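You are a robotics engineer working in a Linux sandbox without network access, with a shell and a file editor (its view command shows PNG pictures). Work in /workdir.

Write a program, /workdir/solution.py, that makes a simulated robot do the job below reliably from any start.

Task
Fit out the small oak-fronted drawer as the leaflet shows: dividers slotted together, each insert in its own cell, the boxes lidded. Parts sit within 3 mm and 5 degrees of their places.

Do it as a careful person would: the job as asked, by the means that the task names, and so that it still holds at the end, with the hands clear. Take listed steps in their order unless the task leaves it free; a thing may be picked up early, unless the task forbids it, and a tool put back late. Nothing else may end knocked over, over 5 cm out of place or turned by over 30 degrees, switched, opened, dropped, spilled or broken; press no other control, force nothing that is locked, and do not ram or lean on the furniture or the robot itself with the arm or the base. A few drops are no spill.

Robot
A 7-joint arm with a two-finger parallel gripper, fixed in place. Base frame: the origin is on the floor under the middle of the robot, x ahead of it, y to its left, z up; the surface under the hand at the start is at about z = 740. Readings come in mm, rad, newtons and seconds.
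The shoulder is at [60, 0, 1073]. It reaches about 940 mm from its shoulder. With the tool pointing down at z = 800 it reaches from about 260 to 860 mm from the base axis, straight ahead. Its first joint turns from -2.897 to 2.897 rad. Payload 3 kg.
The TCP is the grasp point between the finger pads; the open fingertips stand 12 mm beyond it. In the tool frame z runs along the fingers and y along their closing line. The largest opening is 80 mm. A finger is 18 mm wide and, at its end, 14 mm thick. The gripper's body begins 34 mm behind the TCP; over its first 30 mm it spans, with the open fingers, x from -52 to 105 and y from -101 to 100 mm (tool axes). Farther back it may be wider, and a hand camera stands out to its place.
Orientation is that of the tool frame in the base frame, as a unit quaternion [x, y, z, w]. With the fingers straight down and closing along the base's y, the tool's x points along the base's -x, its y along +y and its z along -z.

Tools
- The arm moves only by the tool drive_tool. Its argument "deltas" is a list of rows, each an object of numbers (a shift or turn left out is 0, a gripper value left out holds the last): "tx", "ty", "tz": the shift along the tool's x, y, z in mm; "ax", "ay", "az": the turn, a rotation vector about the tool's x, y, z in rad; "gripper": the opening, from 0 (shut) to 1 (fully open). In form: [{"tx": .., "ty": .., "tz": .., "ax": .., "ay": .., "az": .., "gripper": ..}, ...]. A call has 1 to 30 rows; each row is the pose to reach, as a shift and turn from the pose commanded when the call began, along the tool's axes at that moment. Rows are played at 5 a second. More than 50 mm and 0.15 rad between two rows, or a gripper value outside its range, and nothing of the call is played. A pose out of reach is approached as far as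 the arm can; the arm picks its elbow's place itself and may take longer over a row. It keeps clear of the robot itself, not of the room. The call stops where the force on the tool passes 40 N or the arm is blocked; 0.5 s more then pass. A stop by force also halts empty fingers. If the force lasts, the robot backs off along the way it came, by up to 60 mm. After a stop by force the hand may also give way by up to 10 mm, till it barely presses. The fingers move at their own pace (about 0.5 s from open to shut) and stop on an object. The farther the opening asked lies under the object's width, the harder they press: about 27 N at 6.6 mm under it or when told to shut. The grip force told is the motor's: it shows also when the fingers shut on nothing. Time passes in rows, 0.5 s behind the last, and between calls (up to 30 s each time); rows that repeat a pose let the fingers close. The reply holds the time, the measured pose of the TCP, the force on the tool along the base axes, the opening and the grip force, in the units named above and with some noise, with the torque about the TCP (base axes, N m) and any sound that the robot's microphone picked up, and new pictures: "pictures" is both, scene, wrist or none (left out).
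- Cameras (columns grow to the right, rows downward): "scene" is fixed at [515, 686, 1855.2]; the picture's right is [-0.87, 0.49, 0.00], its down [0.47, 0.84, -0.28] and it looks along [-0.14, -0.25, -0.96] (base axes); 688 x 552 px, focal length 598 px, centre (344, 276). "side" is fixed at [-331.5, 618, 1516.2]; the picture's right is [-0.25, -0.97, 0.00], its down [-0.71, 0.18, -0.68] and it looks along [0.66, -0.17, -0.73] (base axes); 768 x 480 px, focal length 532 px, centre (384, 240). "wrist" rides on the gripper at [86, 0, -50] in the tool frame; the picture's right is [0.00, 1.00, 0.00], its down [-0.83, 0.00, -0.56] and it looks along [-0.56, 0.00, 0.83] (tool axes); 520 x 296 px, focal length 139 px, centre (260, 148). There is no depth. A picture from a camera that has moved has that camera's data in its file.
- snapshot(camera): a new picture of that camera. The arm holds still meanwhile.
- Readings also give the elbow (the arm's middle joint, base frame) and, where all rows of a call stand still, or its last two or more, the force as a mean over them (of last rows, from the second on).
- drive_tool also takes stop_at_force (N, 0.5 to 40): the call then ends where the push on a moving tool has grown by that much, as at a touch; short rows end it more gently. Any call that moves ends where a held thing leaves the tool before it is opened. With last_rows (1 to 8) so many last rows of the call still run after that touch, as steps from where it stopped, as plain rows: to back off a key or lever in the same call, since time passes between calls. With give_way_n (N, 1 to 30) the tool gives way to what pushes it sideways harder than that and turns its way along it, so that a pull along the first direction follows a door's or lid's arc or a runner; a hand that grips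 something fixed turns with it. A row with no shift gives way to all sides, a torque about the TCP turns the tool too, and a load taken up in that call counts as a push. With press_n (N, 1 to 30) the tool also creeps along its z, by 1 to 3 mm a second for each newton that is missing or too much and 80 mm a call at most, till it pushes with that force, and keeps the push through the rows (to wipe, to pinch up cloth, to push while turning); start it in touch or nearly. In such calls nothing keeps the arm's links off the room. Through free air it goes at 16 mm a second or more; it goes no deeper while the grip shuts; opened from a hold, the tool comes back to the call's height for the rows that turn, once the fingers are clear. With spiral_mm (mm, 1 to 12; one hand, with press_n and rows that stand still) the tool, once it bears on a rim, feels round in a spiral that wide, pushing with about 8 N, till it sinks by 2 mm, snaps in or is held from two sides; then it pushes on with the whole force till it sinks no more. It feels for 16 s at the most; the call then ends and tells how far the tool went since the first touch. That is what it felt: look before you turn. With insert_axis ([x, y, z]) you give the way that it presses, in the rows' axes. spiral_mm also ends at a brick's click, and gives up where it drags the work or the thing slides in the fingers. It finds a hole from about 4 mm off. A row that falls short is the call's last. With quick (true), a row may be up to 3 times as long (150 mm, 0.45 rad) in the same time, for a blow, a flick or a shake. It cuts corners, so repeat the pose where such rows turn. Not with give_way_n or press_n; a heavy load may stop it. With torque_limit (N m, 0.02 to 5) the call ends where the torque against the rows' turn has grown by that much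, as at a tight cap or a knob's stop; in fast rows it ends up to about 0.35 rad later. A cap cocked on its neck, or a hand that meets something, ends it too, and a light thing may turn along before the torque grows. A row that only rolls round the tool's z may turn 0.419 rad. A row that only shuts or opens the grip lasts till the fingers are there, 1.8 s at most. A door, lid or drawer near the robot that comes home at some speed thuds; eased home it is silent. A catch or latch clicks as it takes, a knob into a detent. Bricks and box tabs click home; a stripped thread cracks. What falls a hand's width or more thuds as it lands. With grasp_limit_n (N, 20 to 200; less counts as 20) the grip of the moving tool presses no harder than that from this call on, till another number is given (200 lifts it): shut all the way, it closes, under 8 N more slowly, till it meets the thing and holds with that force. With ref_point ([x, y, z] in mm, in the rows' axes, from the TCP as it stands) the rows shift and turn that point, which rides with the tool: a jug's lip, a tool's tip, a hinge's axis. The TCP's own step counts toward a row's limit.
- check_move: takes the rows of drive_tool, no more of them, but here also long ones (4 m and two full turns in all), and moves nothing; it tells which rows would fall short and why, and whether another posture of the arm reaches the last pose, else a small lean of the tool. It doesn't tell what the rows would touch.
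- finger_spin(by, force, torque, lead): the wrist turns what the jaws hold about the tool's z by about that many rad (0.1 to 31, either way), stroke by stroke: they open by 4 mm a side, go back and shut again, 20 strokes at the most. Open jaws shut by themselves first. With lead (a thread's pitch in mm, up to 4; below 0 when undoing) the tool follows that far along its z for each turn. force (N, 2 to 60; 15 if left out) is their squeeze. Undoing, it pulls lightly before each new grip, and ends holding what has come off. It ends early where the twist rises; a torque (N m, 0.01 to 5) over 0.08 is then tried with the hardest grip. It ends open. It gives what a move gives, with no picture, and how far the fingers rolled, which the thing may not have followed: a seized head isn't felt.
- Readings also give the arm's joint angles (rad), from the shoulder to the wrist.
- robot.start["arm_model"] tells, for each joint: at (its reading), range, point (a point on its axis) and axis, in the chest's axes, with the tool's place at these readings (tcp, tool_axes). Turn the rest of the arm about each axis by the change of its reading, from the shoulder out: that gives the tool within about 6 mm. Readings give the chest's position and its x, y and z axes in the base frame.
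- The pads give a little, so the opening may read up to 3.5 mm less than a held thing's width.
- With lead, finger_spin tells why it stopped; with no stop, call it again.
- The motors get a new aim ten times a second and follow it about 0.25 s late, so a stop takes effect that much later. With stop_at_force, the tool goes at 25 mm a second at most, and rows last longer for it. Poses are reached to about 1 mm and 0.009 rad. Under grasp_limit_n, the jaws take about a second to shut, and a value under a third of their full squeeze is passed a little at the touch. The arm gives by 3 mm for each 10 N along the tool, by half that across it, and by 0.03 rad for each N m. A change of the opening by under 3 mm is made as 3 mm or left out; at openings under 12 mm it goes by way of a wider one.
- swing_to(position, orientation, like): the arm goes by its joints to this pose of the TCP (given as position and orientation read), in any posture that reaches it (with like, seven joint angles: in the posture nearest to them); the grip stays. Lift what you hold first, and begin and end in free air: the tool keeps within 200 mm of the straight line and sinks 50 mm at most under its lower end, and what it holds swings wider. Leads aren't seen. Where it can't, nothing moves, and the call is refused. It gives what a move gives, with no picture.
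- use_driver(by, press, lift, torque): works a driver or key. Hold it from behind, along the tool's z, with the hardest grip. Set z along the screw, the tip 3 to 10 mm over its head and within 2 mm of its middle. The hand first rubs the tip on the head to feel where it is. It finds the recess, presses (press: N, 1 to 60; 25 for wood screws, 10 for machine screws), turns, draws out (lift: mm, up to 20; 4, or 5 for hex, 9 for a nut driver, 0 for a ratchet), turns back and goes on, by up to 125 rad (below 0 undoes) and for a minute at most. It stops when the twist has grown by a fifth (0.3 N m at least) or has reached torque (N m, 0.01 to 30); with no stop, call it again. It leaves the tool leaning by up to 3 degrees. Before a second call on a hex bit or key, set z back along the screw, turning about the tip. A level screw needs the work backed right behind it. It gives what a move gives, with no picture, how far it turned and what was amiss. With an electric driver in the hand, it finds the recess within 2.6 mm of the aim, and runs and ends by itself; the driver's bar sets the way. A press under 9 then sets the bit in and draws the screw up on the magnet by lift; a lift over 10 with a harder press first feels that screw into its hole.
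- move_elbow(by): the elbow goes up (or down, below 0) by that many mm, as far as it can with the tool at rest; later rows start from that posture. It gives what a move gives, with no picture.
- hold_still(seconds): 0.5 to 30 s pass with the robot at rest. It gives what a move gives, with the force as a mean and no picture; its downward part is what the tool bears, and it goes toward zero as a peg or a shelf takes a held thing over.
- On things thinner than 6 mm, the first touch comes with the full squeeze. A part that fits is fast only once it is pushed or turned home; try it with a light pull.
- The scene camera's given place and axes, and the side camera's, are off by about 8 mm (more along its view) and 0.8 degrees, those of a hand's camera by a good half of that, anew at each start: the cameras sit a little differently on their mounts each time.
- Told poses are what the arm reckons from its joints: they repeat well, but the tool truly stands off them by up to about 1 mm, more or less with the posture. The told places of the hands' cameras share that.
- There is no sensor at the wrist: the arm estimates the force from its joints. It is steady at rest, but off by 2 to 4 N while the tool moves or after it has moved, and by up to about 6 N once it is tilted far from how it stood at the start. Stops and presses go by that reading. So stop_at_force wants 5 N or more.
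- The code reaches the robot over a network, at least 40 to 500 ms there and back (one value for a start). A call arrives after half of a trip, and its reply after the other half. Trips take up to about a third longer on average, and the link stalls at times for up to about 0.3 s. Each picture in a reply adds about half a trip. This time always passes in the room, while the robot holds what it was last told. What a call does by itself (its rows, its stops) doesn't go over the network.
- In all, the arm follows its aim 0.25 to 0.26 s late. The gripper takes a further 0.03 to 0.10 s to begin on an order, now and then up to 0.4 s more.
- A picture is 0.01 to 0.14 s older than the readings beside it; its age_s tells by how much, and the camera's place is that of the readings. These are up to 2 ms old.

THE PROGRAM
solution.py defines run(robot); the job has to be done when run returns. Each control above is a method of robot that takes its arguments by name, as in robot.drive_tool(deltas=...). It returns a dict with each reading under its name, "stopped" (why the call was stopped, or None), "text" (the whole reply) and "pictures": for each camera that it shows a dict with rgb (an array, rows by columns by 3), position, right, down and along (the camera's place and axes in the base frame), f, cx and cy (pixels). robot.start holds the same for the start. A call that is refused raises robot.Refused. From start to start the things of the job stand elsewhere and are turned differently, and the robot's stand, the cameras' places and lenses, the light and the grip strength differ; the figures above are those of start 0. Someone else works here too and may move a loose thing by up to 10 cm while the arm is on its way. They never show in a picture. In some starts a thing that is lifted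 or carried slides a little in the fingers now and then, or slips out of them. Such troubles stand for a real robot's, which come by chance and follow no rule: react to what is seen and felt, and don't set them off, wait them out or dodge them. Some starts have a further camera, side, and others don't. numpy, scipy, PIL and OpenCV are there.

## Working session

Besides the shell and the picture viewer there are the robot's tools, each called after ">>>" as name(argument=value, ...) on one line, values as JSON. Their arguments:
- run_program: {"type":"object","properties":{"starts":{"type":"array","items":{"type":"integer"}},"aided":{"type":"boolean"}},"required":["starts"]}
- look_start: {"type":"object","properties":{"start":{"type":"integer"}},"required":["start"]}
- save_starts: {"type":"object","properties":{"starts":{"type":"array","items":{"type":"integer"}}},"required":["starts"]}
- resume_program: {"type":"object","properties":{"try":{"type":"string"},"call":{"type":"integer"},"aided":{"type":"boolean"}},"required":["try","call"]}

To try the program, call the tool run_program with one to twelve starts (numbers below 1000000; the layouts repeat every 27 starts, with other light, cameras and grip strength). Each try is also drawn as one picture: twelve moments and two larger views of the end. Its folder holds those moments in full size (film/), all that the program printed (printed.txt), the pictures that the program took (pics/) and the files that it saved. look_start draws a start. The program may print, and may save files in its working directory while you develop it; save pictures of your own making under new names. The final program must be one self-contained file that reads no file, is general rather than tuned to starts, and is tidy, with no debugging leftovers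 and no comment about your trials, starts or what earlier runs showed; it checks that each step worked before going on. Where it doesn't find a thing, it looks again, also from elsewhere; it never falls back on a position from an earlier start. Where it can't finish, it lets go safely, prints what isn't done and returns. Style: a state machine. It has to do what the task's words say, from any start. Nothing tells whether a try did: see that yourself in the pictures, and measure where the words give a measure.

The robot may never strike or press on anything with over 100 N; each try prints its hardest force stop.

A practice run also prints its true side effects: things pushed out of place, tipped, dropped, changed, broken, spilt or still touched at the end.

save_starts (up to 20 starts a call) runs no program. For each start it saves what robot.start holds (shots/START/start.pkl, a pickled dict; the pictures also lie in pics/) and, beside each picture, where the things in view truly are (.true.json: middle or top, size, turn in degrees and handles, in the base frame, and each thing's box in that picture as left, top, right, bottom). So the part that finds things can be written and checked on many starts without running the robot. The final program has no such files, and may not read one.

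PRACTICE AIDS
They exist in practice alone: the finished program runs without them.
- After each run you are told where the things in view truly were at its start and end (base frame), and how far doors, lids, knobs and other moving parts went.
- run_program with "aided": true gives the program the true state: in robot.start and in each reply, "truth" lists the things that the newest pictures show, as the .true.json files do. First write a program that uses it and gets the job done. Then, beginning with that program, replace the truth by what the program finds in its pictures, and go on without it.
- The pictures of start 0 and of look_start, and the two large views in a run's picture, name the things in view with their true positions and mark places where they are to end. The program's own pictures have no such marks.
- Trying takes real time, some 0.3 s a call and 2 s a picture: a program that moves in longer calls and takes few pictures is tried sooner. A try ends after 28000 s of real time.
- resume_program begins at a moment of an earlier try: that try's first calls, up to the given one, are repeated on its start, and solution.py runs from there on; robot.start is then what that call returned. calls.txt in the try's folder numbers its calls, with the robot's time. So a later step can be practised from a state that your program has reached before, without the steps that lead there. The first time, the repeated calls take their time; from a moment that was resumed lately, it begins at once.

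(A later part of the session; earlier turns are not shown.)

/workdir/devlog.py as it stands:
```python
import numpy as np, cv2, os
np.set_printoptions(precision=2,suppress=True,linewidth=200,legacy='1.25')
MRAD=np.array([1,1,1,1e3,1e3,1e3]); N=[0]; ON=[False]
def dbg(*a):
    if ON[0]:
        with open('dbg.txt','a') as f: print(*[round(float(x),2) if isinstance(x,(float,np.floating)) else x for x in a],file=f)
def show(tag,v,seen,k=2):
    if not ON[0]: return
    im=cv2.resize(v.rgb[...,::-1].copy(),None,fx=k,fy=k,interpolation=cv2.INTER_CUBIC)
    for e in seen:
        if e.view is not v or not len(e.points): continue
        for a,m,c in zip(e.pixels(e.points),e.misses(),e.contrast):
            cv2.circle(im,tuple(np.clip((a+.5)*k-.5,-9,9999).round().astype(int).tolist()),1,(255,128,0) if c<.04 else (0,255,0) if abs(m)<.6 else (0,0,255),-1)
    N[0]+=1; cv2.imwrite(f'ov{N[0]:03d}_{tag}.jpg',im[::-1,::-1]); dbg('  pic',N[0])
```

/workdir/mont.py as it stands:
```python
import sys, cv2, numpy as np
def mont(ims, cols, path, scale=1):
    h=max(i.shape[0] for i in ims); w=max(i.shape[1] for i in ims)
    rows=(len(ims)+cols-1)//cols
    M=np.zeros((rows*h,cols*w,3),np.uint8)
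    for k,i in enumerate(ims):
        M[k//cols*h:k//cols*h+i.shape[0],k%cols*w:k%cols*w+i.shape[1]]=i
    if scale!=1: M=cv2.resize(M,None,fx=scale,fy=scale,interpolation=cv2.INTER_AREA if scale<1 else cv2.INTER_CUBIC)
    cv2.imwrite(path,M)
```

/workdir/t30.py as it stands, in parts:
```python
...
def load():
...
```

```bash
cd /workdir && cp core.py core018.py && cat runs/018_start127/dbg.txt | cut -c1-220; echo; grep -v "STATE\|pic\|settle" runs/018_start121/dbg.txt | head -70 | cut -c1-200
```

```text
STATE find_drawer 0.0 call 0
STATE find_leaflet 7.5 call 1
fixed 1 [('drawer', 0.45, array([351.26, 499.12,  -0.78])), ('leaflet', 0.86, array([441.17, 720.53,  -0.78]))]
STATE calibrate 7.5 call 1
mount 5 [-2.38 10.39 12.01 62.24  5.85 -3.11] [0.17, 0.2, 0.23, 0.2, 0.22] [ 359.05  503.26  740.      0.      0.   -780.01]
STATE find_drawer 27.3 call 6
STATE find_leaflet 45.6 call 9
fixed 1 [('drawer', 0.44, array([350.04, 498.89,  -0.78])), ('leaflet', 0.86, array([448.16, 713.54,  -0.78]))]
STATE calibrate 45.6 call 9
mount 5 [ -1.21   3.66  17.37  19.28  12.47 -15.82] [0.4, 0.28, 0.43, 0.28, 0.25] [ 355.54  499.95  740.      0.      0.   -756.14]
STATE find_drawer 65.5 call 14
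STATE find_leaflet 84.0 call 17
fixed 1 [('drawer', 0.45, array([350.33, 499.2 ,  -0.78])), ('leaflet', 0.86, array([465.04, 695.6 ,  -0.78]))]
STATE calibrate 84.0 call 17
mount 5 [ -1.3    3.79  17.06  19.18  12.25 -16.37] [0.37, 0.27, 0.42, 0.27, 0.25] [ 355.44  499.89  740.      0.      0.   -755.68]
PRINT Cannot go on: the drawer does not look as expected
STATE give_up 103.9 call 22
STATE finish 103.9 call 22
PRINT Not done: long divider at (0, -33); long divider at (0, 33); short divider at (66, 0); short divider at (0, 0); short divider at (-66, 0); box at (33, -66); box at (99, 0); box at (-33, 0); lid at (33, -66); lid at

fixed 1 [('drawer', 0.65, array([465.87, 388.81,  -0.78])), ('leaflet', 0.86, array([689.65, 480.87,  -0.68]))]
mount 5 [ 4.01  2.5  -0.82 -0.44 -1.91  0.39] [0.74, 0.76, 0.73, 0.76, 0.81] [ 466.61  395.83  740.      0.      0.   -785.44]
survey 5 [('lo', 0.86, 303.0, 545.0), ('lo', 0.85, 214.0, 634.0), ('sh', 0.79, 185.0, 664.0), ('sh', 0.72, 274.0, 575.0), ('sh', 0.67, 244.0, 604.0), ('bo', 0.8, 661.0, 288.0), ('bo', 0.79, 797.0, 152
plan long divider at (0, -33) [303.15 545.07 746.  ] (18, 180, 8.638399859375069, None) tilt 0.0  margin 83.47
approach long divider True 0.9 0.59 [-0.25  0.49  0.    0.    0.    1.63]
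grasp 0.74 [-0.65  0.19  1.53  3.52 -0.   -0.7 ]
grasp 0.73 [-0.81  0.21  0.01  3.02 -0.11 -1.11]
gap 5.4 [-1.9 -0.6  1.2] 32.0
in hand 3 0.65 [-0.21 -0.12  0.36  4.45 -9.38 -1.2 ]
sight 0.79 [ 0.4 -0.4 -0.  -0.6 -1.5  1.1] [-0.4 -0.6 -0.  -0.1  1.7  1.1] [ 0.  -0.4 -0.  -0.9 -0.   0.9]
top 0 0 [ 0.56  0.16 -0.12  2.55 -2.63  4.3 ]
in hand 1 0.7 [ -1.21   0.26   1.15 -13.74  20.52   0.91]
insert -0.78 drop 18.0 [1.4 0.8 2.1] 5.3
sight 0.78 [ 0.  -0.5 -0.1 -1.1 -0.4 -0.1] [-0.2 -0.4  0.1 -1.8  0.5 -0.2]
sits long divider at (0, -33) 2 True 0.75 [ 0.48 -0.16  0.13  0.28] 0.76 0.18 [ 0.5  0.2  0.  11.4 -0.8  0.7]
PRINT Placed the long divider at (0, -33).
plan long divider at (0, 33) [214.01 634.64 746.  ] (18, 180, 3.2404487022169524, None) tilt 0.0  margin 73.02
approach long divider True 0.88 0.58 [-0.33 -0.02  0.    0.    0.   -2.27]
grasp 0.62 [-0.44  0.31  2.11  6.42  0.76 -2.73]
grasp 0.56 [-0.06  0.69 -0.18  6.5   0.89 -2.66]
gap 5.4 [-2.7 -1.5 -0.6] 31.8
in hand 3 0.57 [-0.28  0.14  0.29  4.32 -1.72  1.6 ]
sight 0.73 [ 0.4 -0.3 -0.3 -0.6 -1.1 -0.6] [-0.  -0.6 -0.1 -0.1  0.   0.1] [-0.  -0.1  0.2 -0.2 -0.3 -0.8]
top 0 0 [ 0.26 -0.04 -0.27  5.35 -0.42  0.96]
!! call 55 stopped in row 5: the held thing left the tool; the commanded pose is now the measured one [] [499.6, 408.9, 841.2] 0.0
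lower 14.47 [-1.3 -0.7  1.5] stopped in row 5: the held thing left th
SLIP long divider [ 275.43 -216.44   59.21] [-0.15 -0.51 55.69]
sight 0.75 [-0.   0.1  0.4  0.5  1.5 -0.2] [-0.1 -0.7  0.1 -2.1 -0.4  0.5]
sits long divider at (0, 33) 2 True 0.25 [-0.29  0.6   0.17  6.31] 0.31 24.73 [-1.6  0.3 24.4 12.4  2.4  6.1]
survey 5 [('sh', 0.71, 185.0, 663.0), ('sh', 0.7, 273.0, 574.0), ('sh', 0.67, 244.0, 604.0), ('bo', 0.79, 661.0, 288.0), ('bo', 0.79, 797.0, 152.0), ('bo', 0.73, 764.0, 248.0), ('li', 0.87, 603.0, 81.
doubt long divider 0.26 0.0
route 4 20.0
survey 10 [('sh', 0.71, 185.0, 663.0), ('sh', 0.7, 273.0, 574.0), ('sh', 0.67, 244.0, 604.0), ('bo', 0.79, 661.0, 288.0), ('bo', 0.79, 797.0, 152.0), ('bo', 0.73, 764.0, 248.0), ('li', 0.87, 603.0, 81
survey 14 [('sh', 0.71, 185.0, 663.0), ('sh', 0.7, 273.0, 574.0), ('sh', 0.67, 244.0, 604.0), ('bo', 0.79, 661.0, 288.0), ('bo', 0.79, 797.0, 152.0), ('bo', 0.73, 764.0, 248.0), ('li', 0.87, 603.0, 81
doubt long divider 0.22 0.04
survey 5 [('sh', 0.74, 185.0, 663.0), ('sh', 0.7, 274.0, 574.0), ('sh', 0.66, 244.0, 604.0), ('bo', 0.8, 661.0, 288.0), ('bo', 0.78, 797.0, 152.0), ('bo', 0.75, 764.0, 248.0), ('li', 0.87, 603.0, 81.0
doubt long divider 0.26 0.0
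route 4 20.0
survey 10 [('sh', 0.74, 185.0, 663.0), ('sh', 0.7, 274.0, 574.0), ('sh', 0.66, 244.0, 604.0), ('bo', 0.8, 661.0, 288.0), ('bo', 0.78, 797.0, 152.0), ('bo', 0.75, 764.0, 248.0), ('li', 0.87, 603.0, 81.
survey 14 [('sh', 0.74, 185.0, 663.0), ('sh', 0.7, 274.0, 574.0), ('sh', 0.66, 244.0, 604.0), ('bo', 0.8, 661.0, 288.0), ('bo', 0.78, 797.0, 152.0), ('bo', 0.75, 764.0, 248.0), ('li', 0.87, 603.0, 81.
survey 5 [('sh', 0.7, 185.0, 664.0), ('sh', 0.69, 274.0, 575.0), ('sh', 0.67, 244.0, 604.0), ('bo', 0.8, 661.0, 288.0), ('bo', 0.78, 798.0, 152.0), ('bo', 0.74, 764.0, 248.0), ('li', 0.87, 603.0, 81.0
doubt long divider 0.31 0.1
route 4 20.0
survey 10 [('sh', 0.7, 185.0, 664.0), ('sh', 0.69, 274.0, 575.0), ('sh', 0.67, 244.0, 604.0), ('bo', 0.8, 661.0, 288.0), ('bo', 0.78, 798.0, 152.0), ('bo', 0.74, 764.0, 248.0), ('li', 0.87, 603.0, 81.
survey 14 [('sh', 0.7, 185.0, 664.0), ('sh', 0.69, 274.0, 575.0), ('sh', 0.67, 244.0, 604.0), ('bo', 0.8, 661.0, 288.0), ('bo', 0.78, 798.0, 152.0), ('bo', 0.74, 764.0, 248.0), ('li', 0.87, 603.0, 81.
survey 5 [('sh', 0.71, 185.0, 664.0), ('sh', 0.68, 273.0, 574.0), ('sh', 0.66, 244.0, 604.0), ('bo', 0.81, 661.0, 288.0), ('bo', 0.79, 797.0, 152.0), ('bo', 0.74, 764.0, 248.0), ('li', 0.88, 603.0, 81
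doubt long divider 0.26 0.0
route 4 20.0
survey 10 [('sh', 0.71, 185.0, 664.0), ('sh', 0.68, 273.0, 574.0), ('sh', 0.66, 244.0, 604.0), ('bo', 0.81, 661.0, 288.0), ('bo', 0.79, 797.0, 152.0), ('bo', 0.74, 764.0, 248.0), ('li', 0.88, 603.0, 8
doubt long divider 0.28 0.05
survey 15 [('sh', 0.71, 185.0, 664.0), ('sh', 0.68, 273.0, 574.0), ('sh', 0.66, 244.0, 604.0), ('bo', 0.81, 661.0, 288.0), ('bo', 0.79, 797.0, 152.0), ('bo', 0.74, 764.0, 248.0), ('li', 0.88, 603.0, 8
doubt long divider 0.23 0.19
survey 5 [('sh', 0.73, 185.0, 663.0), ('sh', 0.68, 273.0, 575.0), ('sh', 0.67, 244.0, 604.0), ('bo', 0.81, 661.0, 288.0), ('bo', 0.79, 797.0, 152.0), ('bo', 0.72, 764.0, 248.0), ('li', 0.87, 603.0, 81
doubt long divider 0.27 0.12
route 4 20.0
survey 10 [('sh', 0.73, 185.0, 663.0), ('sh', 0.68, 273.0, 575.0), ('sh', 0.67, 244.0, 604.0), ('bo', 0.81, 661.0, 288.0), ('bo', 0.79, 797.0, 152.0), ('bo', 0.72, 764.0, 248.0), ('li', 0.87, 603.0, 8
survey 14 [('sh', 0.73, 185.0, 663.0), ('sh', 0.68, 273.0, 575.0), ('sh', 0.67, 244.0, 604.0), ('bo', 0.81, 661.0, 288.0), ('bo', 0.79, 797.0, 152.0), ('bo', 0.72, 764.0, 248.0), ('li', 0.87, 603.0, 8
survey 5 [('sh', 0.74, 185.0, 664.0), ('sh', 0.69, 273.0, 575.0), ('sh', 0.64, 244.0, 604.0), ('bo', 0.8, 661.0, 287.0), ('bo', 0.79, 797.0, 152.0), ('bo', 0.73, 764.0, 248.0), ('li', 0.87, 603.0, 81.
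doubt long divider 0.25 0.0
route 4 20.0
survey 10 [('sh', 0.74, 185.0, 664.0), ('sh', 0.69, 273.0, 575.0), ('sh', 0.64, 244.0, 604.0), ('bo', 0.8, 661.0, 287.0), ('bo', 0.79, 797.0, 152.0), ('bo', 0.73, 764.0, 248.0), ('li', 0.87, 603.0, 81
doubt long divider 0.27 0.06
survey 15 [('sh', 0.74, 185.0, 664.0), ('sh', 0.69, 273.0, 575.0), ('sh', 0.64, 244.0, 604.0), ('bo', 0.8, 661.0, 287.0), ('bo', 0.79, 797.0, 152.0), ('bo', 0.73, 764.0, 248.0), ('li', 0.87, 603.0, 81
survey 5 [('sh', 0.73, 185.0, 663.0), ('sh', 0.68, 274.0, 575.0), ('sh', 0.66, 244.0, 604.0), ('bo', 0.8, 661.0, 287.0), ('bo', 0.79, 797.0, 152.0), ('bo', 0.73, 764.0, 248.0), ('li', 0.88, 603.0, 81.
doubt long divider 0.27 0.0
route 4 20.0
survey 10 [('sh', 0.73, 185.0, 663.0), ('sh', 0.68, 274.0, 575.0), ('sh', 0.66, 244.0, 604.0), ('bo', 0.8, 661.0, 287.0), ('bo', 0.79, 797.0, 152.0), ('bo', 0.73, 764.0, 248.0), ('li', 0.88, 603.0, 81
doubt long divider 0.23 0.22
survey 15 [('sh', 0.73, 185.0, 663.0), ('sh', 0.68, 274.0, 575.0), ('sh', 0.66, 244.0, 604.0), ('bo', 0.8, 661.0, 287.0), ('bo', 0.79, 797.0, 152.0), ('bo', 0.73, 764.0, 248.0), ('li', 0.88, 603.0, 81
doubt long divider 0.22 0.24
```

```bash
cd /workdir && ls runs/018_start121/ | head -40 | tr '\n' ' '; cat ovm.py; cat runs/018_start121/calls.txt | sed -n 50,60p | cut -c1-200; python3 - <<'E'
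import pickle
L=pickle.load(open('runs/018_start121/log.pkl','rb'))
for i in range(52,58):
    n,k,o=L[i]; print(i,n,{a:b for a,b in k.items() if a!='deltas'},len(k.get('deltas',[])),o['position'],o['finger_gap'],o['contact_force'],o['stopped'])
print(L[55][2]['text'])
E
```

```text
calls.txt dbg.txt film film.png log.pkl ov001_grasp.jpg ov002_grasp.jpg ov003_hand.jpg ov004_hand.jpg ov005_hand.jpg ov006_sight.jpg ov007_hand.jpg ov008_sight.jpg ov009_sits.jpg ov010_grasp.jpg ov011_grasp.jpg ov012_hand.jpg ov013_hand.jpg ov014_hand.jpg ov015_sight.jpg ov016_sight.jpg ov017_sits.jpg pics printed.txt solution.py import sys,glob,cv2,numpy as np
from mont import mont
d=sys.argv[1]; x0,x1=map(int,sys.argv[2].split(':')); k=float(sys.argv[3]); cols=int(sys.argv[4])
ims=[]
for n in sys.argv[5:]:
    f=glob.glob(f'runs/{d}/ov{int(n):03d}_*')[0]; im=cv2.imread(f)[:,x0:x1].copy(); cv2.putText(im,f.split('/')[-1][2:-4],(2,14),0,.5,(255,255,255),1); ims.append(im)
mont(ims,cols,'v/a.png',k)
50 152.3 s drive_tool
51 156.4 s drive_tool
52 157.4 s drive_tool
53 158.5 s drive_tool
54 159.6 s drive_tool
55 161.0 s drive_tool
56 162.5 s drive_tool
57 163.5 s drive_tool
58 166.9 s drive_tool
59 173.5 s drive_tool
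60 176.4 s drive_tool
52 drive_tool {} 2 [499.8, 410.1, 851.3] 5.3 [-1.1, -1.5, -0.7] None
53 drive_tool {} 2 [499.7, 409.3, 850.0] 5.3 [-1.4, -0.2, 1.3] None
54 drive_tool {} 2 [500.0, 409.3, 851.0] 5.3 [-2.3, -0.3, 0.9] None
55 drive_tool {'stop_at_force': 6} 11 [499.6, 408.9, 841.2] 0.0 [-1.3, -0.7, 1.5] stopped in row 5: the held thing left the tool; the commanded pose is now the measured one
56 drive_tool {} 4 [499.6, 409.1, 886.4] 0.0 [-1.3, -0.4, 0.7] None
57 drive_tool {'pictures': 'wrist'} 2 [499.4, 408.9, 916.2] 80.1 [0.4, -0.6, 1.8] None
t: 161.0
position: [499.6, 408.9, 841.2]
orientation: [0.923, -0.384, 0.001, -0.003]
contact_force: [-1.3, -0.7, 1.5]
ft_torque: [0.09, -0.19, 0.01]
finger_gap: 0.0
grip_force: 22.6
joint angles: [0.709, 0.49, 0.04, 2.035, -0.033, 0.609, -1.583]
elbow: [226.0, 147.1, 1312.9]
joints allow a turn about the tool's z of: [4.363, -2.618]
chest position: [0.0, 0.1, 1073.0]
chest axes: [[1.0, 0.0, 0.0], [0.0, 1.0, 0.0], [0.0, 0.0, 1.0]]
stopped in row 5: the held thing left the tool; the commanded pose is now the measured one
```

View /workdir/runs/018_start121/film.png

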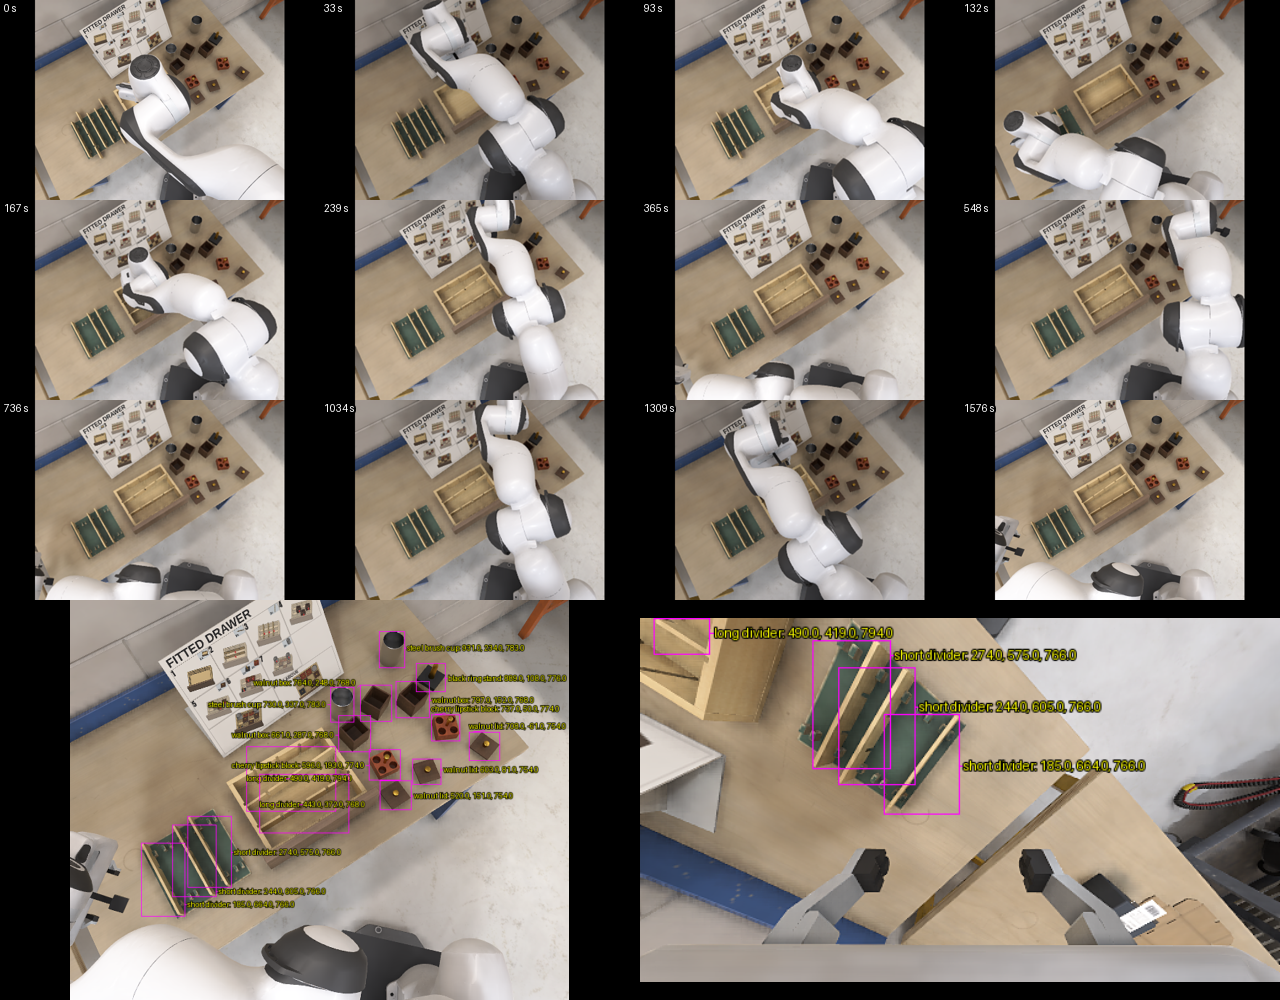

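```bash
cd /workdir && cat > lg.sh <<'E'
#!/bin/sh
# lg.sh run from count [width]
grep -v "pic \|settle\|^sight\|^STATE \(approach\|grasp\|carry\|measure\|insert\|check\)" runs/$1/dbg.txt | awk -v f="$2" 'BEGIN{n=0} {n++; if(n>=f) print n": "$0}' | head -$3 | cut -c1-${4:-150}
E
chmod +x lg.sh; ./lg.sh 018_start108 1 400 | grep -n "plan\|SLIP\|CAUGHT\|PRINT\|!!\|MOVED\|level" | head -30
```

```text
10:10: plan long divider at (0, -33) [197.81 651.43 746.  ] (18, 180, 8.602407945018228, None) tilt 0.0  margin 71.16
20:20: PRINT Placed the long divider at (0, -33).
22:22: !! call 34 None ['out of reach, approached as far as the arm can: row 1'] [335.8, 478.3, 862.6] 80.0
24:24: plan long divider at (0, 33) [108.76 740.96 746.  ] (18, 180, 3.198265913125465, None) tilt 0.0  margin 63.02
34:34: PRINT Placed the long divider at (0, 33).
36:36: plan short divider at (66, 0) [ 78.8  770.48 746.  ] (28, 180, 2.168427873236274, None) tilt 0.0  margin 37.25
40:40: !! call 59 stopped in row 4: the held thing left the tool; the commanded pose is now the measured one [] [69.1, 759.8, 807.2] 0.0
42:42: SLIP short divider [ 0.4  -0.5  23.69] [-328.46  314.3    21.48]
44:44: plan short divider at (66, 0) [ 78.64 770.28 745.79] (28, 180, 2.1688930238859685, None) tilt 0.0  margin 37.42
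54:54: PRINT Placed the short divider at (66, 0).
56:56: plan short divider at (0, 0) [168.07 681.18 746.  ] (18, 180, 4.02983365552384, None) tilt 0.0  margin 68.17
60:60: !! call 88 stopped in row 10: the held thing left the tool; the commanded pose is now the measured one [] [212.8, 627.8, 889.3] 0.0
62:62: SLIP short divider [ 46.36 -39.03 105.95] [-148.48  138.31  103.46]
71:71: plan short divider at (0, 0) [137.32 712.53 746.  ] (28, 180, 2.0576389128230597, None) tilt 0.0  margin 65.39
80:80: PRINT Placed the short divider at (0, 0).
148:148: PRINT Cannot go on: the short divider at (-66, 0) was not found, reached or got in, in 10 tries
151:151: PRINT Not done: short divider at (-66, 0); box at (33, -66); box at (99, 0); box at (-33, 0); lid at (33, -66); lid at (99, 0); lid at (-33, 0); 
```

```bash
cd /workdir && ./lg.sh 018_start118 1 90 130
```

```text
1: STATE find_drawer 0.0 call 0
2: STATE find_leaflet 7.6 call 1
3: fixed 1 [('drawer', 0.69, array([606.12, -97.13,  -1.56])), ('leaflet', 0.86, array([833.81, -34.46,  -1.5 ]))]
4: STATE calibrate 7.6 call 1
5: mount 5 [-2.13  2.18  3.   -1.2  -0.73  8.7 ] [0.77, 0.73, 0.77, 0.78, 0.84] [  609.93   -99.49   740.       0.       0.   -156
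6: STATE survey 26.6 call 6
7: survey 5 [('lo', 0.85, 599.0, 247.0), ('lo', 0.83, 599.0, 122.0), ('sh', 0.73, 599.0, 205.0), ('sh', 0.73, 599.0, 289.0), ('sh'
8: doubt stand 0.51 0.88
9: STATE choose 75.0 call 12
10: plan long divider at (0, -33) [599.3  121.63 746.  ] (18, 180, 8.654399749298834, None) tilt 0.0  margin 92.02
11: approach long divider True 0.87 0.4 [-0.23 -0.03  0.    0.    0.   -0.29]
12: grasp 0.75 [-1.05 -0.23  1.16  0.61  0.63 -0.84]
13: gap 5.2 [0.3 0.  1.4] 30.4
14: in hand 3 0.72 [ -0.09   0.32   0.16 -12.14  -2.17   2.39]
15: top 0 0 [ 0.11  0.36  0.08  4.89 -0.8  -1.44]
16: in hand 1 0.82 [ 0.02 -0.08 -0.03 -6.71 -0.65 -0.16]
17: insert -0.58 drop 15.0 [-0.5 -0.4  0.5] 5.2
18: sits long divider at (0, -33) 2 True 0.72 [-0.68 -0.33 -0.18 -0.21] 0.7 0.34 [-0.7 -0.4 -0.2 -3.   1.1 -0.4]
19: PRINT Placed the long divider at (0, -33).
20: STATE choose 122.7 call 33
21: !! call 34 None ['out of reach, approached as far as the arm can: row 1'] [575.3, -98.8, 862.7] 80.1
22: elbow -96.71 -20.33 [-0.421, 0.286, 0.223, 2.311, -0.119, 0.56, -2.92]
23: plan long divider at (0, 33) [599.65 247.34 746.  ] (18, 180, 3.2636517249338395, None) tilt 0.0  margin 79.72
24: approach long divider True 0.86 0.45 [-0.63 -0.13  0.    0.    0.    2.8 ]
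25: grasp 0.5 [-1.19  0.43  1.12  1.74  0.41  0.97]
26: gap 5.2 [0.2 0.8 1.3] 30.2
27: in hand 3 0.77 [-0.03  0.14  0.13 -4.75 -2.92  2.11]
28: top 0 0 [-0.1  -0.11 -0.19 -1.9  -6.25 -2.16]
29: in hand 1 0.68 [  0.32   0.03  -0.36 -11.62 -84.09  -1.56]
30: CAUGHT long divider 0 23.31 -1.0
31: !! call 52 stopped in row 6: the held thing left the tool; the commanded pose is now the measured one [] [643.1, -45.8, 892.1]
32: STATE recover 164.7 call 52
33: SLIP long divider [  42.94 -277.71  107.54] [ -0.01  68.95 104.66]
34: STATE survey 167.4 call 54
35: survey 5 [('sh', 0.7, 599.0, 205.0), ('sh', 0.67, 599.0, 289.0), ('sh', 0.65, 599.0, 164.0), ('bo', 0.74, 713.0, -408.0), ('bo
36: doubt stand 0.51 0.86
37: survey 10 [('sh', 0.7, 599.0, 205.0), ('sh', 0.67, 599.0, 289.0), ('sh', 0.65, 599.0, 164.0), ('bo', 0.74, 713.0, -408.0), ('b
38: doubt stand 0.51 0.88
39: survey 15 [('sh', 0.7, 599.0, 205.0), ('sh', 0.67, 599.0, 289.0), ('sh', 0.65, 599.0, 164.0), ('bo', 0.74, 713.0, -408.0), ('b
40: doubt stand 0.51 0.87
41: STATE choose 308.0 call 70
42: STATE survey 308.0 call 70
43: survey 5 [('sh', 0.73, 599.0, 205.0), ('sh', 0.66, 599.0, 289.0), ('sh', 0.64, 599.0, 163.0), ('bo', 0.74, 580.0, -528.0), ('b
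44: doubt long divider 0.48 0.4
45: doubt stand 0.52 0.86
46: STATE choose 366.4 call 77
47: plan long divider at (0, 33) [564.04 289.45 746.  ] (28, 180, 2.6903095425569843, None) tilt 0.0  margin 74.54
48: approach long divider True 0.61 0.35 [-1.67 -0.15  0.    0.    0.    0.57]
49: grasp 0.45 [ 0.63  0.49  0.48  1.25 -6.74 -1.93]
50: gap 5.2 [0.6 0.  0.7] 30.7
51: in hand 3 0.42 [-0.01  0.17 -0.19 -3.72 -0.69  1.61]
52: top 0 0 [-0.22  0.01  0.21 -4.53 -0.55 -3.21]
53: lower 21.79 [0.2 0.  0.5] stopped in row 3: the force on the tool 
54: in hand 1 0.41 [   3.57   -0.05    2.78   -4.43 -344.61   -7.8 ]
55: CAUGHT long divider 0 2.21 -1.0
56: in hand 3 0.42 [ -2.44  -0.02  -0.4   -2.92 108.64   6.86]
57: STATE level 415.7 call 104
58: lower 2.04 [-0.1  1.5  1. ] stopped in row 5: the force on the tool 
59: level 0.34 [-0.4  0.6 -0.2] [   0.      0.      0.     16.2  -242.79    0.98]
60: in hand 3 0.37 [  5.09   0.25 -10.28  -0.31 -26.4    4.62]
61: top 1.5 -1.0 [-0.38 -0.19 -0.08 -0.77  1.6   2.07]
62: in hand 1 0.45 [   0.5     0.16   -3.03    0.9  -114.8    -1.14]
63: CAUGHT long divider 1.5 24.43 -1.0
64: in hand 3 0.35 [ 2.16 -0.14 -1.05  0.24 90.57  0.72]
65: STATE level 451.4 call 123
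66: level -0.23 [ 0.1  0.6 -0.4] [ -0.     0.     0.    -2.07 -53.02  -1.62]
67: in hand 3 0.24 [  0.86  -2.33  -2.59  -1.32   9.92 -19.47]
68: top 3.0 -1.0 [-0.04 -0.06  0.05 -3.55  2.18  1.95]
69: in hand 1 0.29 [ 0.04  0.46  0.02  0.28  0.11 -3.83]
70: lower 3.55 [-0.4  1.   2.1] stopped in row 10: the force on the tool
71: lower 3.55 [0.  1.2 1.5] stopped in row 2: the force on the tool 
72: insert 1.55 drop 0.0 [0.  1.2 1.5] 5.6
73: sits long divider at (0, 33) 2 True 0.31 [ -1.22   0.99   0.29 -28.79] 0.34 19.74 [  0.1   1.1  14.6  -4.5  38.4 -29.3]
74: PRINT Placed the long divider at (0, 33).
75: STATE choose 485.2 call 139
76: plan short divider at (66, 0) [595.59 289.36 746.  ] (28, 0, 1.916481061690554, None) tilt 0.0  margin 76.12
77: approach short divider True 0.05 0.33 [-0.12 -0.15  0.    0.    0.   -4.27]
78: refind []
79: STATE survey 492.1 call 140
80: survey 5 [('sh', 0.73, 599.0, 205.0), ('sh', 0.65, 599.0, 163.0), ('bo', 0.76, 713.0, -408.0), ('bo', 0.75, 580.0, -527.0), ('
81: doubt short divider 0.29 0.23
82: doubt stand 0.54 0.88
83: survey 11 [('sh', 0.73, 599.0, 205.0), ('sh', 0.65, 599.0, 163.0), ('bo', 0.76, 713.0, -408.0), ('bo', 0.75, 580.0, -527.0), (
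84: doubt stand 0.54 0.88
85: doubt short divider 0.26 0.26
86: survey 17 [('sh', 0.73, 599.0, 205.0), ('sh', 0.65, 599.0, 163.0), ('bo', 0.76, 713.0, -408.0), ('bo', 0.75, 580.0, -527.0), (
87: doubt stand 0.54 0.83
88: STATE choose 646.9 call 160
89: plan short divider at (66, 0) [599.05 163.44 746.  ] (18, 180, 3.8006437045652186, None) tilt 0.0  margin 87.7
90: approach short divider True 0.8 0.33 [-0.6   0.1   0.    0.    0.    1.67]
```

```bash
cd /workdir && for s in 111 116 123 124 128 131; do echo == $s; ./lg.sh 018_start$s 1 4000 120 | grep "SLIP\|CAUGHT\|PRINT\|MOVED\|: level" | sed 's/PRINT Placed the/OK/; s/divider/div/; s/^[0-9]*: //' | awk '{ if ($1=="CAUGHT") printf "C(%s %s) ", $(NF-1), $NF; else if ($1=="level") printf "L "; else if ($1=="OK") printf "OK-%s\n", $2; else print substr($0,1,100)}' | tr '\n' '|' | cut -c1-1100; echo; done
```

```text
== 111
SLIP long div [-0.17 -0.24 23.74] [-140.57  172.48   21.01]|OK-long|OK-long|L L L L C(7.9 0.0) L L L L L OK-short|OK-short|C(13.48 -1.0) OK-short|C(56.49 0) OK-box|OK-box|OK-box|OK-lid|OK-lid|OK-lid|OK-stand|OK-block|OK-block|OK-cup|OK-cup|PRINT The drawer is fitted out.|

== 116
OK-long|OK-long|OK-short|C(18.28 0.0) C(9.82 -1.0) L C(13.01 -1.0) L L L L L L L L L L L C(18.13 -1.0) C(23.85 -1.0) L L L L L L L L L L C(15.68 -1.0) L L C(22.35 -1.0) L C(14.19 -1.0) L L L L C(16.01 -0.0) C(23.51 -1.0) L L L L L L L L L OK-short|C(23.04 -1.0) L DRAWER MOVED 0.79 [-0.38 -1.39 -0.    0.    0.    5.47]|C(15.46 1.0) C(14.8 1.0) C(13.76 1.0) L C(20.76 1.0) L C(18.84 1.0) L OK-short|OK-box|OK-box|OK-box|OK-lid|C(10.95 0) C(10.75 0) OK-lid|OK-lid|OK-stand|OK-block|OK-block|OK-cup|OK-cup|PRINT The drawer is fitted out.|

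== 123
C(10.06 0.0) OK-long|C(9.61 -0.0) OK-long|L C(9.63 -0.0) L L L L L L L L C(4.03 0.0) L DRAWER MOVED 0.74 [-0.11  1.73  0.    0.    0.    4.39]|L L C(22.69 -1.0) L C(10.05 -0.0) C(12.4 -1.0) L L L L L C(16.6 -1.0) L L L C(16.17 -1.0) L L L C(12.3 -0.0) C(10.71 0.0) L L L L L L L L L L L L L L L C(11.53 -0.0) C(12.98 1.0) L L L L L L L C(18.68 1.0) L L L C(17.31 0.0) C(15.32 1.0) C(15.01 0.0) C(34.0 0.0) C(12.37 0.0) OK-short|L L L L C(8.02 1.0) L C(10.44 -0.0) L L C(15.6 -1.0) L L L C(3.83 -1.0) C(6.88 1.0) L C(1.17 1.0) C(21.41 -1.0) L L L L L L L L L L L L L L C(5.9 -0.0) L L L L L L L L L L L L L L L L L C(9.73 -1.0) C(13.28 -1.0) C(13.86 -1.0) L L L C(15.28 -1.0) L L L L L L L L C(9.94 -1.0) L C(11.18 1.0) L L L L L L L L L L L L C(20.75 -1.0) L L L L L L L L C(5.85 1.0) L L C(22.33 -1.0) L L L L L C(55.03 1.0) L L L DRAWER MOVED 0.72 [ 0.29 -3.1  -0.    0.    0.    0.72]|C(23.26 -1.0) L L L L L L L L L L L L L L L L L L L C(9.7 -0.0) L L L L C(12.06 1.0) L L L L L L C(13.09 0.0) OK-short|C(7.43 -1.0) L L C(1.95 -0.0) L C(24.52 -0.0) L C(22.89 -1.0) L C(18.57 -1.0) L L L L C(19.76

== 124
OK-long|OK-long|L C(23.34 -1.0) L L L C(16.63 -1.0) L C(38.73 -1.0) L C(13.86 -1.0) L C(24.32 -1.0) L C(10.15 0.0) L L L L L L L L L L C(15.86 -1.0) L L L L L L L OK-short|C(9.93 1.0) C(10.11 1.0) C(12.4 0.0) L C(40.05 -1.0) L L L L L L L L L L C(12.18 0.0) C(12.97 1.0) L L C(22.22 1.0) L L C(22.58 1.0) L L L L L L C(21.13 -0.0) C(11.59 -1.0) L L L L L L L C(22.68 -1.0) L L L L L C(12.34 -1.0) L C(10.32 -1.0) L L L L L L L L L L L L L C(22.38 -1.0) L C(22.6 -1.0) C(12.72 -1.0) L C(13.79 0.0) C(16.61 0.0) C(17.93 1.0) C(18.52 1.0) L C(13.5 0.0) C(19.71 1.0) C(20.66 0.0) C(20.4 0.0) C(9.95 0.0) C(10.92 1.0) L L L L L DRAWER MOVED 0.63 [-0.16 -2.68 -0.    0.    0.    8.82]|L DRAWER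 MOVED 0.57 [-0.56 -4.31 -0.    0.    0.    4.98]|L L L L L L L L L C(11.65 -0.0) C(10.21 -1.0) L C(11.07 -1.0) L C(38.38 1.0) L DRAWER MOVED 0.28 [ -1.07  -8.9    0.     0.     0.   -18.77]|L C(10.77 0.0) C(10.75 0.0) C(13.07 0.0) C(22.42 1.0) L L L C(43.93 0.0) L L L L L L L L L L L L L L C(11.97 1.0) L L L L L DRAWER MOVED 0.66 [-0.26  2.1  -0.    0.    0.    3.84]|L C(38.84 1.0) L L L L L L L C(8.51 1.0) L

== 128
OK-long|OK-long|OK-short|OK-short|OK-short|OK-box|OK-box|OK-box|OK-lid|OK-lid|OK-lid|OK-stand|OK-block|OK-block|OK-cup|OK-cup|PRINT The drawer is fitted out.|

== 131
OK-long|OK-long|C(16.27 -1.0) L C(11.75 -0.0) C(16.1 -1.0) L C(23.33 -1.0) L L C(16.75 -1.0) L L L C(21.88 -1.0) OK-short|C(17.39 -1.0) L L L L C(24.13 -1.0) L L L L L C(23.96 -1.0) L L L L C(21.14 -1.0) L C(22.87 -1.0) L C(21.06 -1.0) L C(23.82 -1.0) L L DRAWER MOVED 0.69 [ 0.42 -4.45 -0.    0.    0.   -4.18]|L DRAWER MOVED 0.68 [  1.18  -4.73   0.     0.     0.   -12.06]|C(13.48 -1.0) L L L C(13.17 1.0) C(14.98 1.0) L C(20.7 1.0) L C(23.11 1.0) L L L L L L L L L C(24.86 1.0) DRAWER MOVED 0.72 [-0.45 -3.53 -0.    0.    0.    2.36]|C(22.12 -1.0) L L DRAWER MOVED 0.32 [ -0.21 -20.09  -0.     0.     0.    10.11]|L DRAWER MOVED 0.33 [ -0.48 -18.2    0.     0.     0.    11.23]|L DRAWER MOVED 0.26 [ -0.29 -18.09   0.     0.     0.     3.79]|L DRAWER MOVED 0.24 [  0.02 -24.31   0.     0.     0.     5.3 ]|L DRAWER MOVED 0.2 [  0.53 -29.06  -0.     0.     0.    -6.58]|L DRAWER MOVED 0.22 [ -0.02 -33.95   0.     0.     0.    -4.21]|L DRAWER MOVED 0.18 [  3.66 -13.34  -0.     0.     0.   -58.76]|L L L L C(17.28 -0.0) L L L C(23.98 1.0) L C(12.46 -1.0) L L L L L C(18.53 -1.0) L C(16.97 -1.0) L 
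```

```bash
cd /workdir && grep -n "" runs/018_start124/dbg.txt | sed -n '/plan short/,$p' | head -48 | grep -v "STATE\|settle" | cut -c1-130 | tr '\n' '|' | sed 's/|[0-9]*:  pic/ p/g' | tr '|' '\n'
```

```text
66:plan short divider at (66, 0) [219.55 628.11 746.  ] (28, 0, 1.9876777183603658, None) tilt 0.0  margin 73.61
68:approach short divider True 0.8 0.53 [-1.41  0.42  0.    0.    0.    0.44] p 17
71:grasp 0.52 [ 0.29  0.25  1.34 -3.29  6.27 -3.79]
72:gap 5.3 [ 0.4 -4.1  5.4] 32.9
75:in hand 3 0.49 [ -3.15  -0.19   1.28  11.54 -59.06  -4.96] p 18 p 19 p 20
79:sight 0.7 [-0.1  0.   0.2  1.   0.6 -0.2] [ 0.7 -0.3 -0.4 -1.1 -2.2 -0.8] [-0.2 -0.3 -0.3 -0.5 -0.1 -0.3] p 21
82:lower 1.92 [ 0.3 -3.1  0. ] stopped in row 5: the force on the tool 
83:level 0.22 [-1.3 -2.4 -0.2] [ -0.    -0.     0.   -11.24 -53.34   4.84]
85:in hand 3 0.44 [ 0.42 -0.34 -0.86 13.7  -1.48  7.55] p 22 p 23 p 24
89:sight 0.68 [-0.  -0.2 -0.   1.1  0.4 -0. ] [ 0.1 -0.9 -0.2 -4.1 -1.5 -0.6] [ 0.5 -0.5 -0.6 -0.6 -2.2 -0.9] p 25
93:top 0.5 0 [-0.07 -0.45 -0.36 -3.7  -1.55 -3.39]
94:in hand 1 0.65 [  -2.82    0.38   -4.45    2.5  -219.55   -0.45] p 26
96:CAUGHT short divider 0.5 23.34 -1.0
98:in hand 3 0.48 [  1.23  -0.25   2.33   1.87 -54.44  -5.36] p 27 p 28 p 29
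102:sight 0.67 [ 0.1 -0.1  0.1 -0.4 -1.7  0.1] [ 0.1  0.2 -0.1 -0.  -3.  -0.5] [-0.2  0.3  0.3  1.1 -0.3  0.4] p 30
105:lower 9.24 [-1.1 -3.2  2.9] stopped in row 3: the force on the tool 
106:lower 7.04 [-0.9 -2.8  1.9] stopped in row 2: the force on the tool 
107:lower 2.84 [-0.4 -2.4  1.5] stopped in row 3: the force on the tool 
108:level -0.56 [ 1.  -3.3  0.7] [  -0.     -0.      0.    -12.17 -291.59    6.18]
110:in hand 3 0.56 [   5.26    0.29    1.53   20.97 -315.69  -11.84] p 31 p 32 p 33
```

```bash
cd /workdir && rm -f v/a.png; python3 ovm.py 018_start124 380:660 1.25 4 18 19 20 22 23 24 26 31; python3 -c "
import cv2; print(cv2.imread('v/a.png').shape)"
```

```text
(1480, 1400, 3)
```

View /workdir/v/a.png

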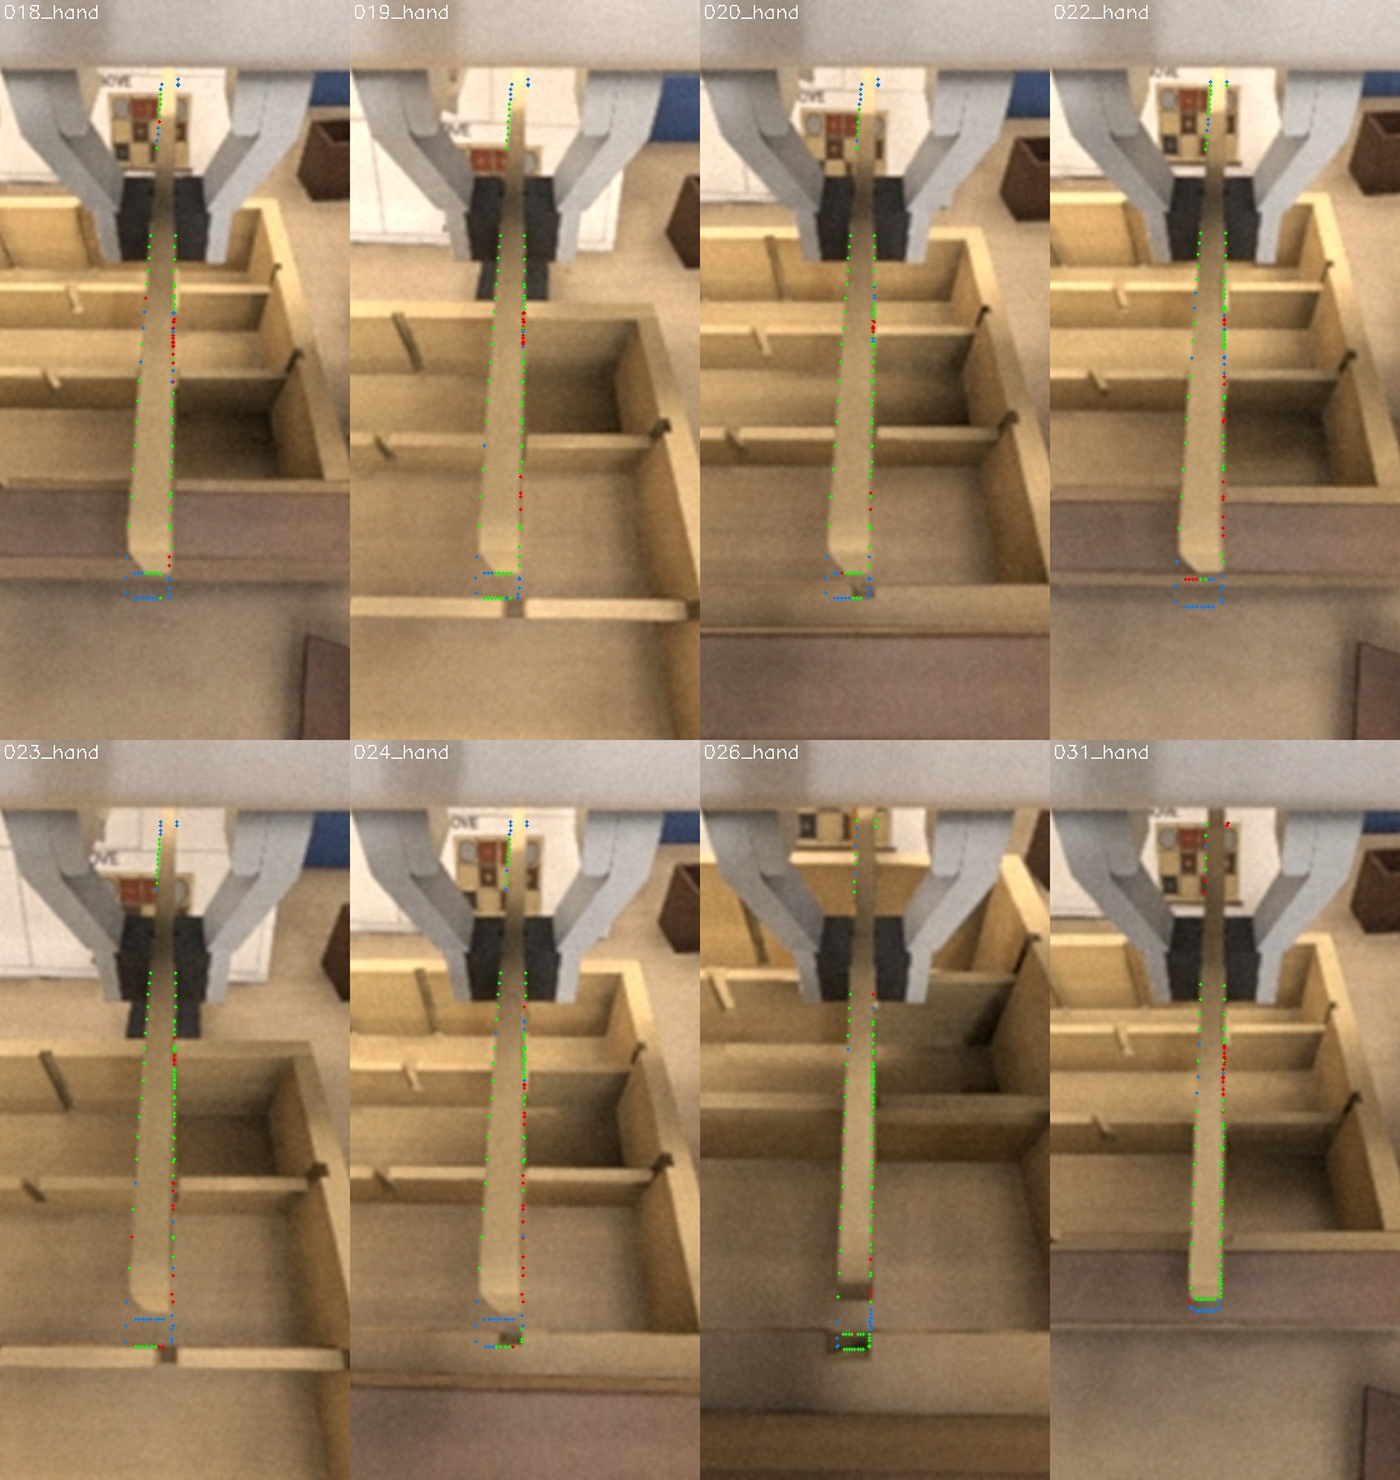

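```bash
cd /workdir && grep -n "" runs/018_start123/dbg.txt | sed -n '/plan stand/,$p' | grep -v "STATE\|settle\|sight" | head -34 | cut -c1-170 | tr '\n' '|' | sed 's/|[0-9]*:  pic/ p/g' | tr '|' '\n'; echo; grep -n "" runs/018_start131/dbg.txt | grep "plan lid\|SLIP\|Placed the lid\|!!\|CAUGHT lid" | tail -12 | cut -c1-170
```

```text
3165:plan stand at (-99, -66) [809.38 291.23 740.  ] (37, 90, 1.8493959774665405, None) tilt 10.0  margin 25.08
3167:approach stand True 0.82 0.56 [ 0.27  0.23  0.    0.    0.   -0.77] p 1209
3170:grasp 0.74 [-0.56  0.28  0.41 -1.81  2.48 -5.49]
3171:gap 13.9 [-0.7  1.7 -1.1] 40.9
3174:in hand 3 0.76 [ 0.99  0.11 -0.05  1.44 11.73  3.57] p 1210 p 1211 p 1212 p 1213
3182:top 0 0 [ 0.24 -0.35  0.38 -2.83 -2.52 -1.41]
3183:insert 0.29 drop 0.0 [-1.2  1.8  2. ] 13.9
3186:sits stand at (-99, -66) 1 False 0.26 [ 0.42 -0.19 -0.   -4.89] 0.37 26.5 [ 1.1  1.1 26.4  4.   0.9  2.2] p 1214
3189:plan stand at (-99, -66) [421.59 418.11 774.36] (37, 0, 0.7888107144418268, None) tilt 0.0  margin 116.19
3191:approach stand True 0.24 0.27 [-0.11 -0.25 -0.   -0.    0.   -4.48] p 1215
3193:refind []
3195:survey 5 [('bl', 0.85, 826.0, 158.0), ('bl', 0.83, 652.0, 174.0), ('cu', 0.83, 886.0, 347.0), ('cu', 0.82, 922.0, 211.0), ('st', 0.26, 430.0, 94.0)]
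3196:doubt stand 0.26 0.0
3197:route 4 20.0
3198:survey 10 [('bl', 0.85, 826.0, 158.0), ('bl', 0.83, 652.0, 174.0), ('cu', 0.83, 886.0, 347.0), ('cu', 0.82, 922.0, 211.0)]
3199:survey 14 [('bl', 0.85, 826.0, 158.0), ('bl', 0.83, 652.0, 174.0), ('cu', 0.83, 886.0, 347.0), ('cu', 0.82, 922.0, 211.0)]
3202:survey 5 [('bl', 0.86, 826.0, 158.0), ('bl', 0.81, 652.0, 174.0), ('cu', 0.84, 922.0, 211.0), ('cu', 0.82, 886.0, 347.0), ('st', 0.26, 430.0, 94.0)]
3203:doubt stand 0.26 0.0
3204:route 4 20.0
3205:survey 10 [('bl', 0.86, 826.0, 158.0), ('bl', 0.81, 652.0, 174.0), ('cu', 0.84, 922.0, 211.0), ('cu', 0.82, 886.0, 347.0)]
3206:survey 14 [('bl', 0.86, 826.0, 158.0), ('bl', 0.81, 652.0, 174.0), ('cu', 0.84, 922.0, 211.0), ('cu', 0.82, 886.0, 347.0)]
3209:survey 5 [('bl', 0.86, 827.0, 158.0), ('bl', 0.82, 652.0, 174.0), ('cu', 0.83, 922.0, 211.0), ('cu', 0.8, 886.0, 347.0), ('st', 0.26, 411.0, 95.0)]
3210:doubt stand 0.26 0.0
3211:route 4 20.0
3212:survey 10 [('bl', 0.86, 827.0, 158.0), ('bl', 0.82, 652.0, 174.0), ('cu', 0.83, 922.0, 211.0), ('cu', 0.8, 886.0, 347.0)]
3213:survey 14 [('bl', 0.86, 827.0, 158.0), ('bl', 0.82, 652.0, 174.0), ('cu', 0.83, 922.0, 211.0), ('cu', 0.8, 886.0, 347.0)]
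3216:survey 5 [('bl', 0.86, 826.0, 158.0), ('bl', 0.82, 652.0, 174.0), ('cu', 0.82, 922.0, 211.0), ('cu', 0.82, 887.0, 347.0), ('st', 0.26, 430.0, 95.0)]

40:!! call 37 None ['out of reach, approached as far as the arm can: row 1'] [335.2, 479.0, 862.5] 80.1
787:!! call 630 None ['out of reach, approached as far as the arm can: row 1'] [167.7, 682.7, 857.8] 79.6
1665:!! call 1323 None ['out of reach, approached as far as the arm can: row 1'] [135.2, 710.6, 862.4] 79.6
1696:!! call 1345 None ['out of reach, approached as far as the arm can: row 1'] [194.6, 428.5, 862.1] 80.1
1779:plan lid at (33, -66) [596.45 169.7  740.  ] (38, 90, 2.619085687346176, None) tilt 0.0  margin 152.49
1803:PRINT Placed the lid at (33, -66).
1805:plan lid at (99, 0) [707.73 132.05 740.  ] (38, 90, 2.6078844092703495, None) tilt 0.0  margin 125.62
1829:PRINT Placed the lid at (99, 0).
```

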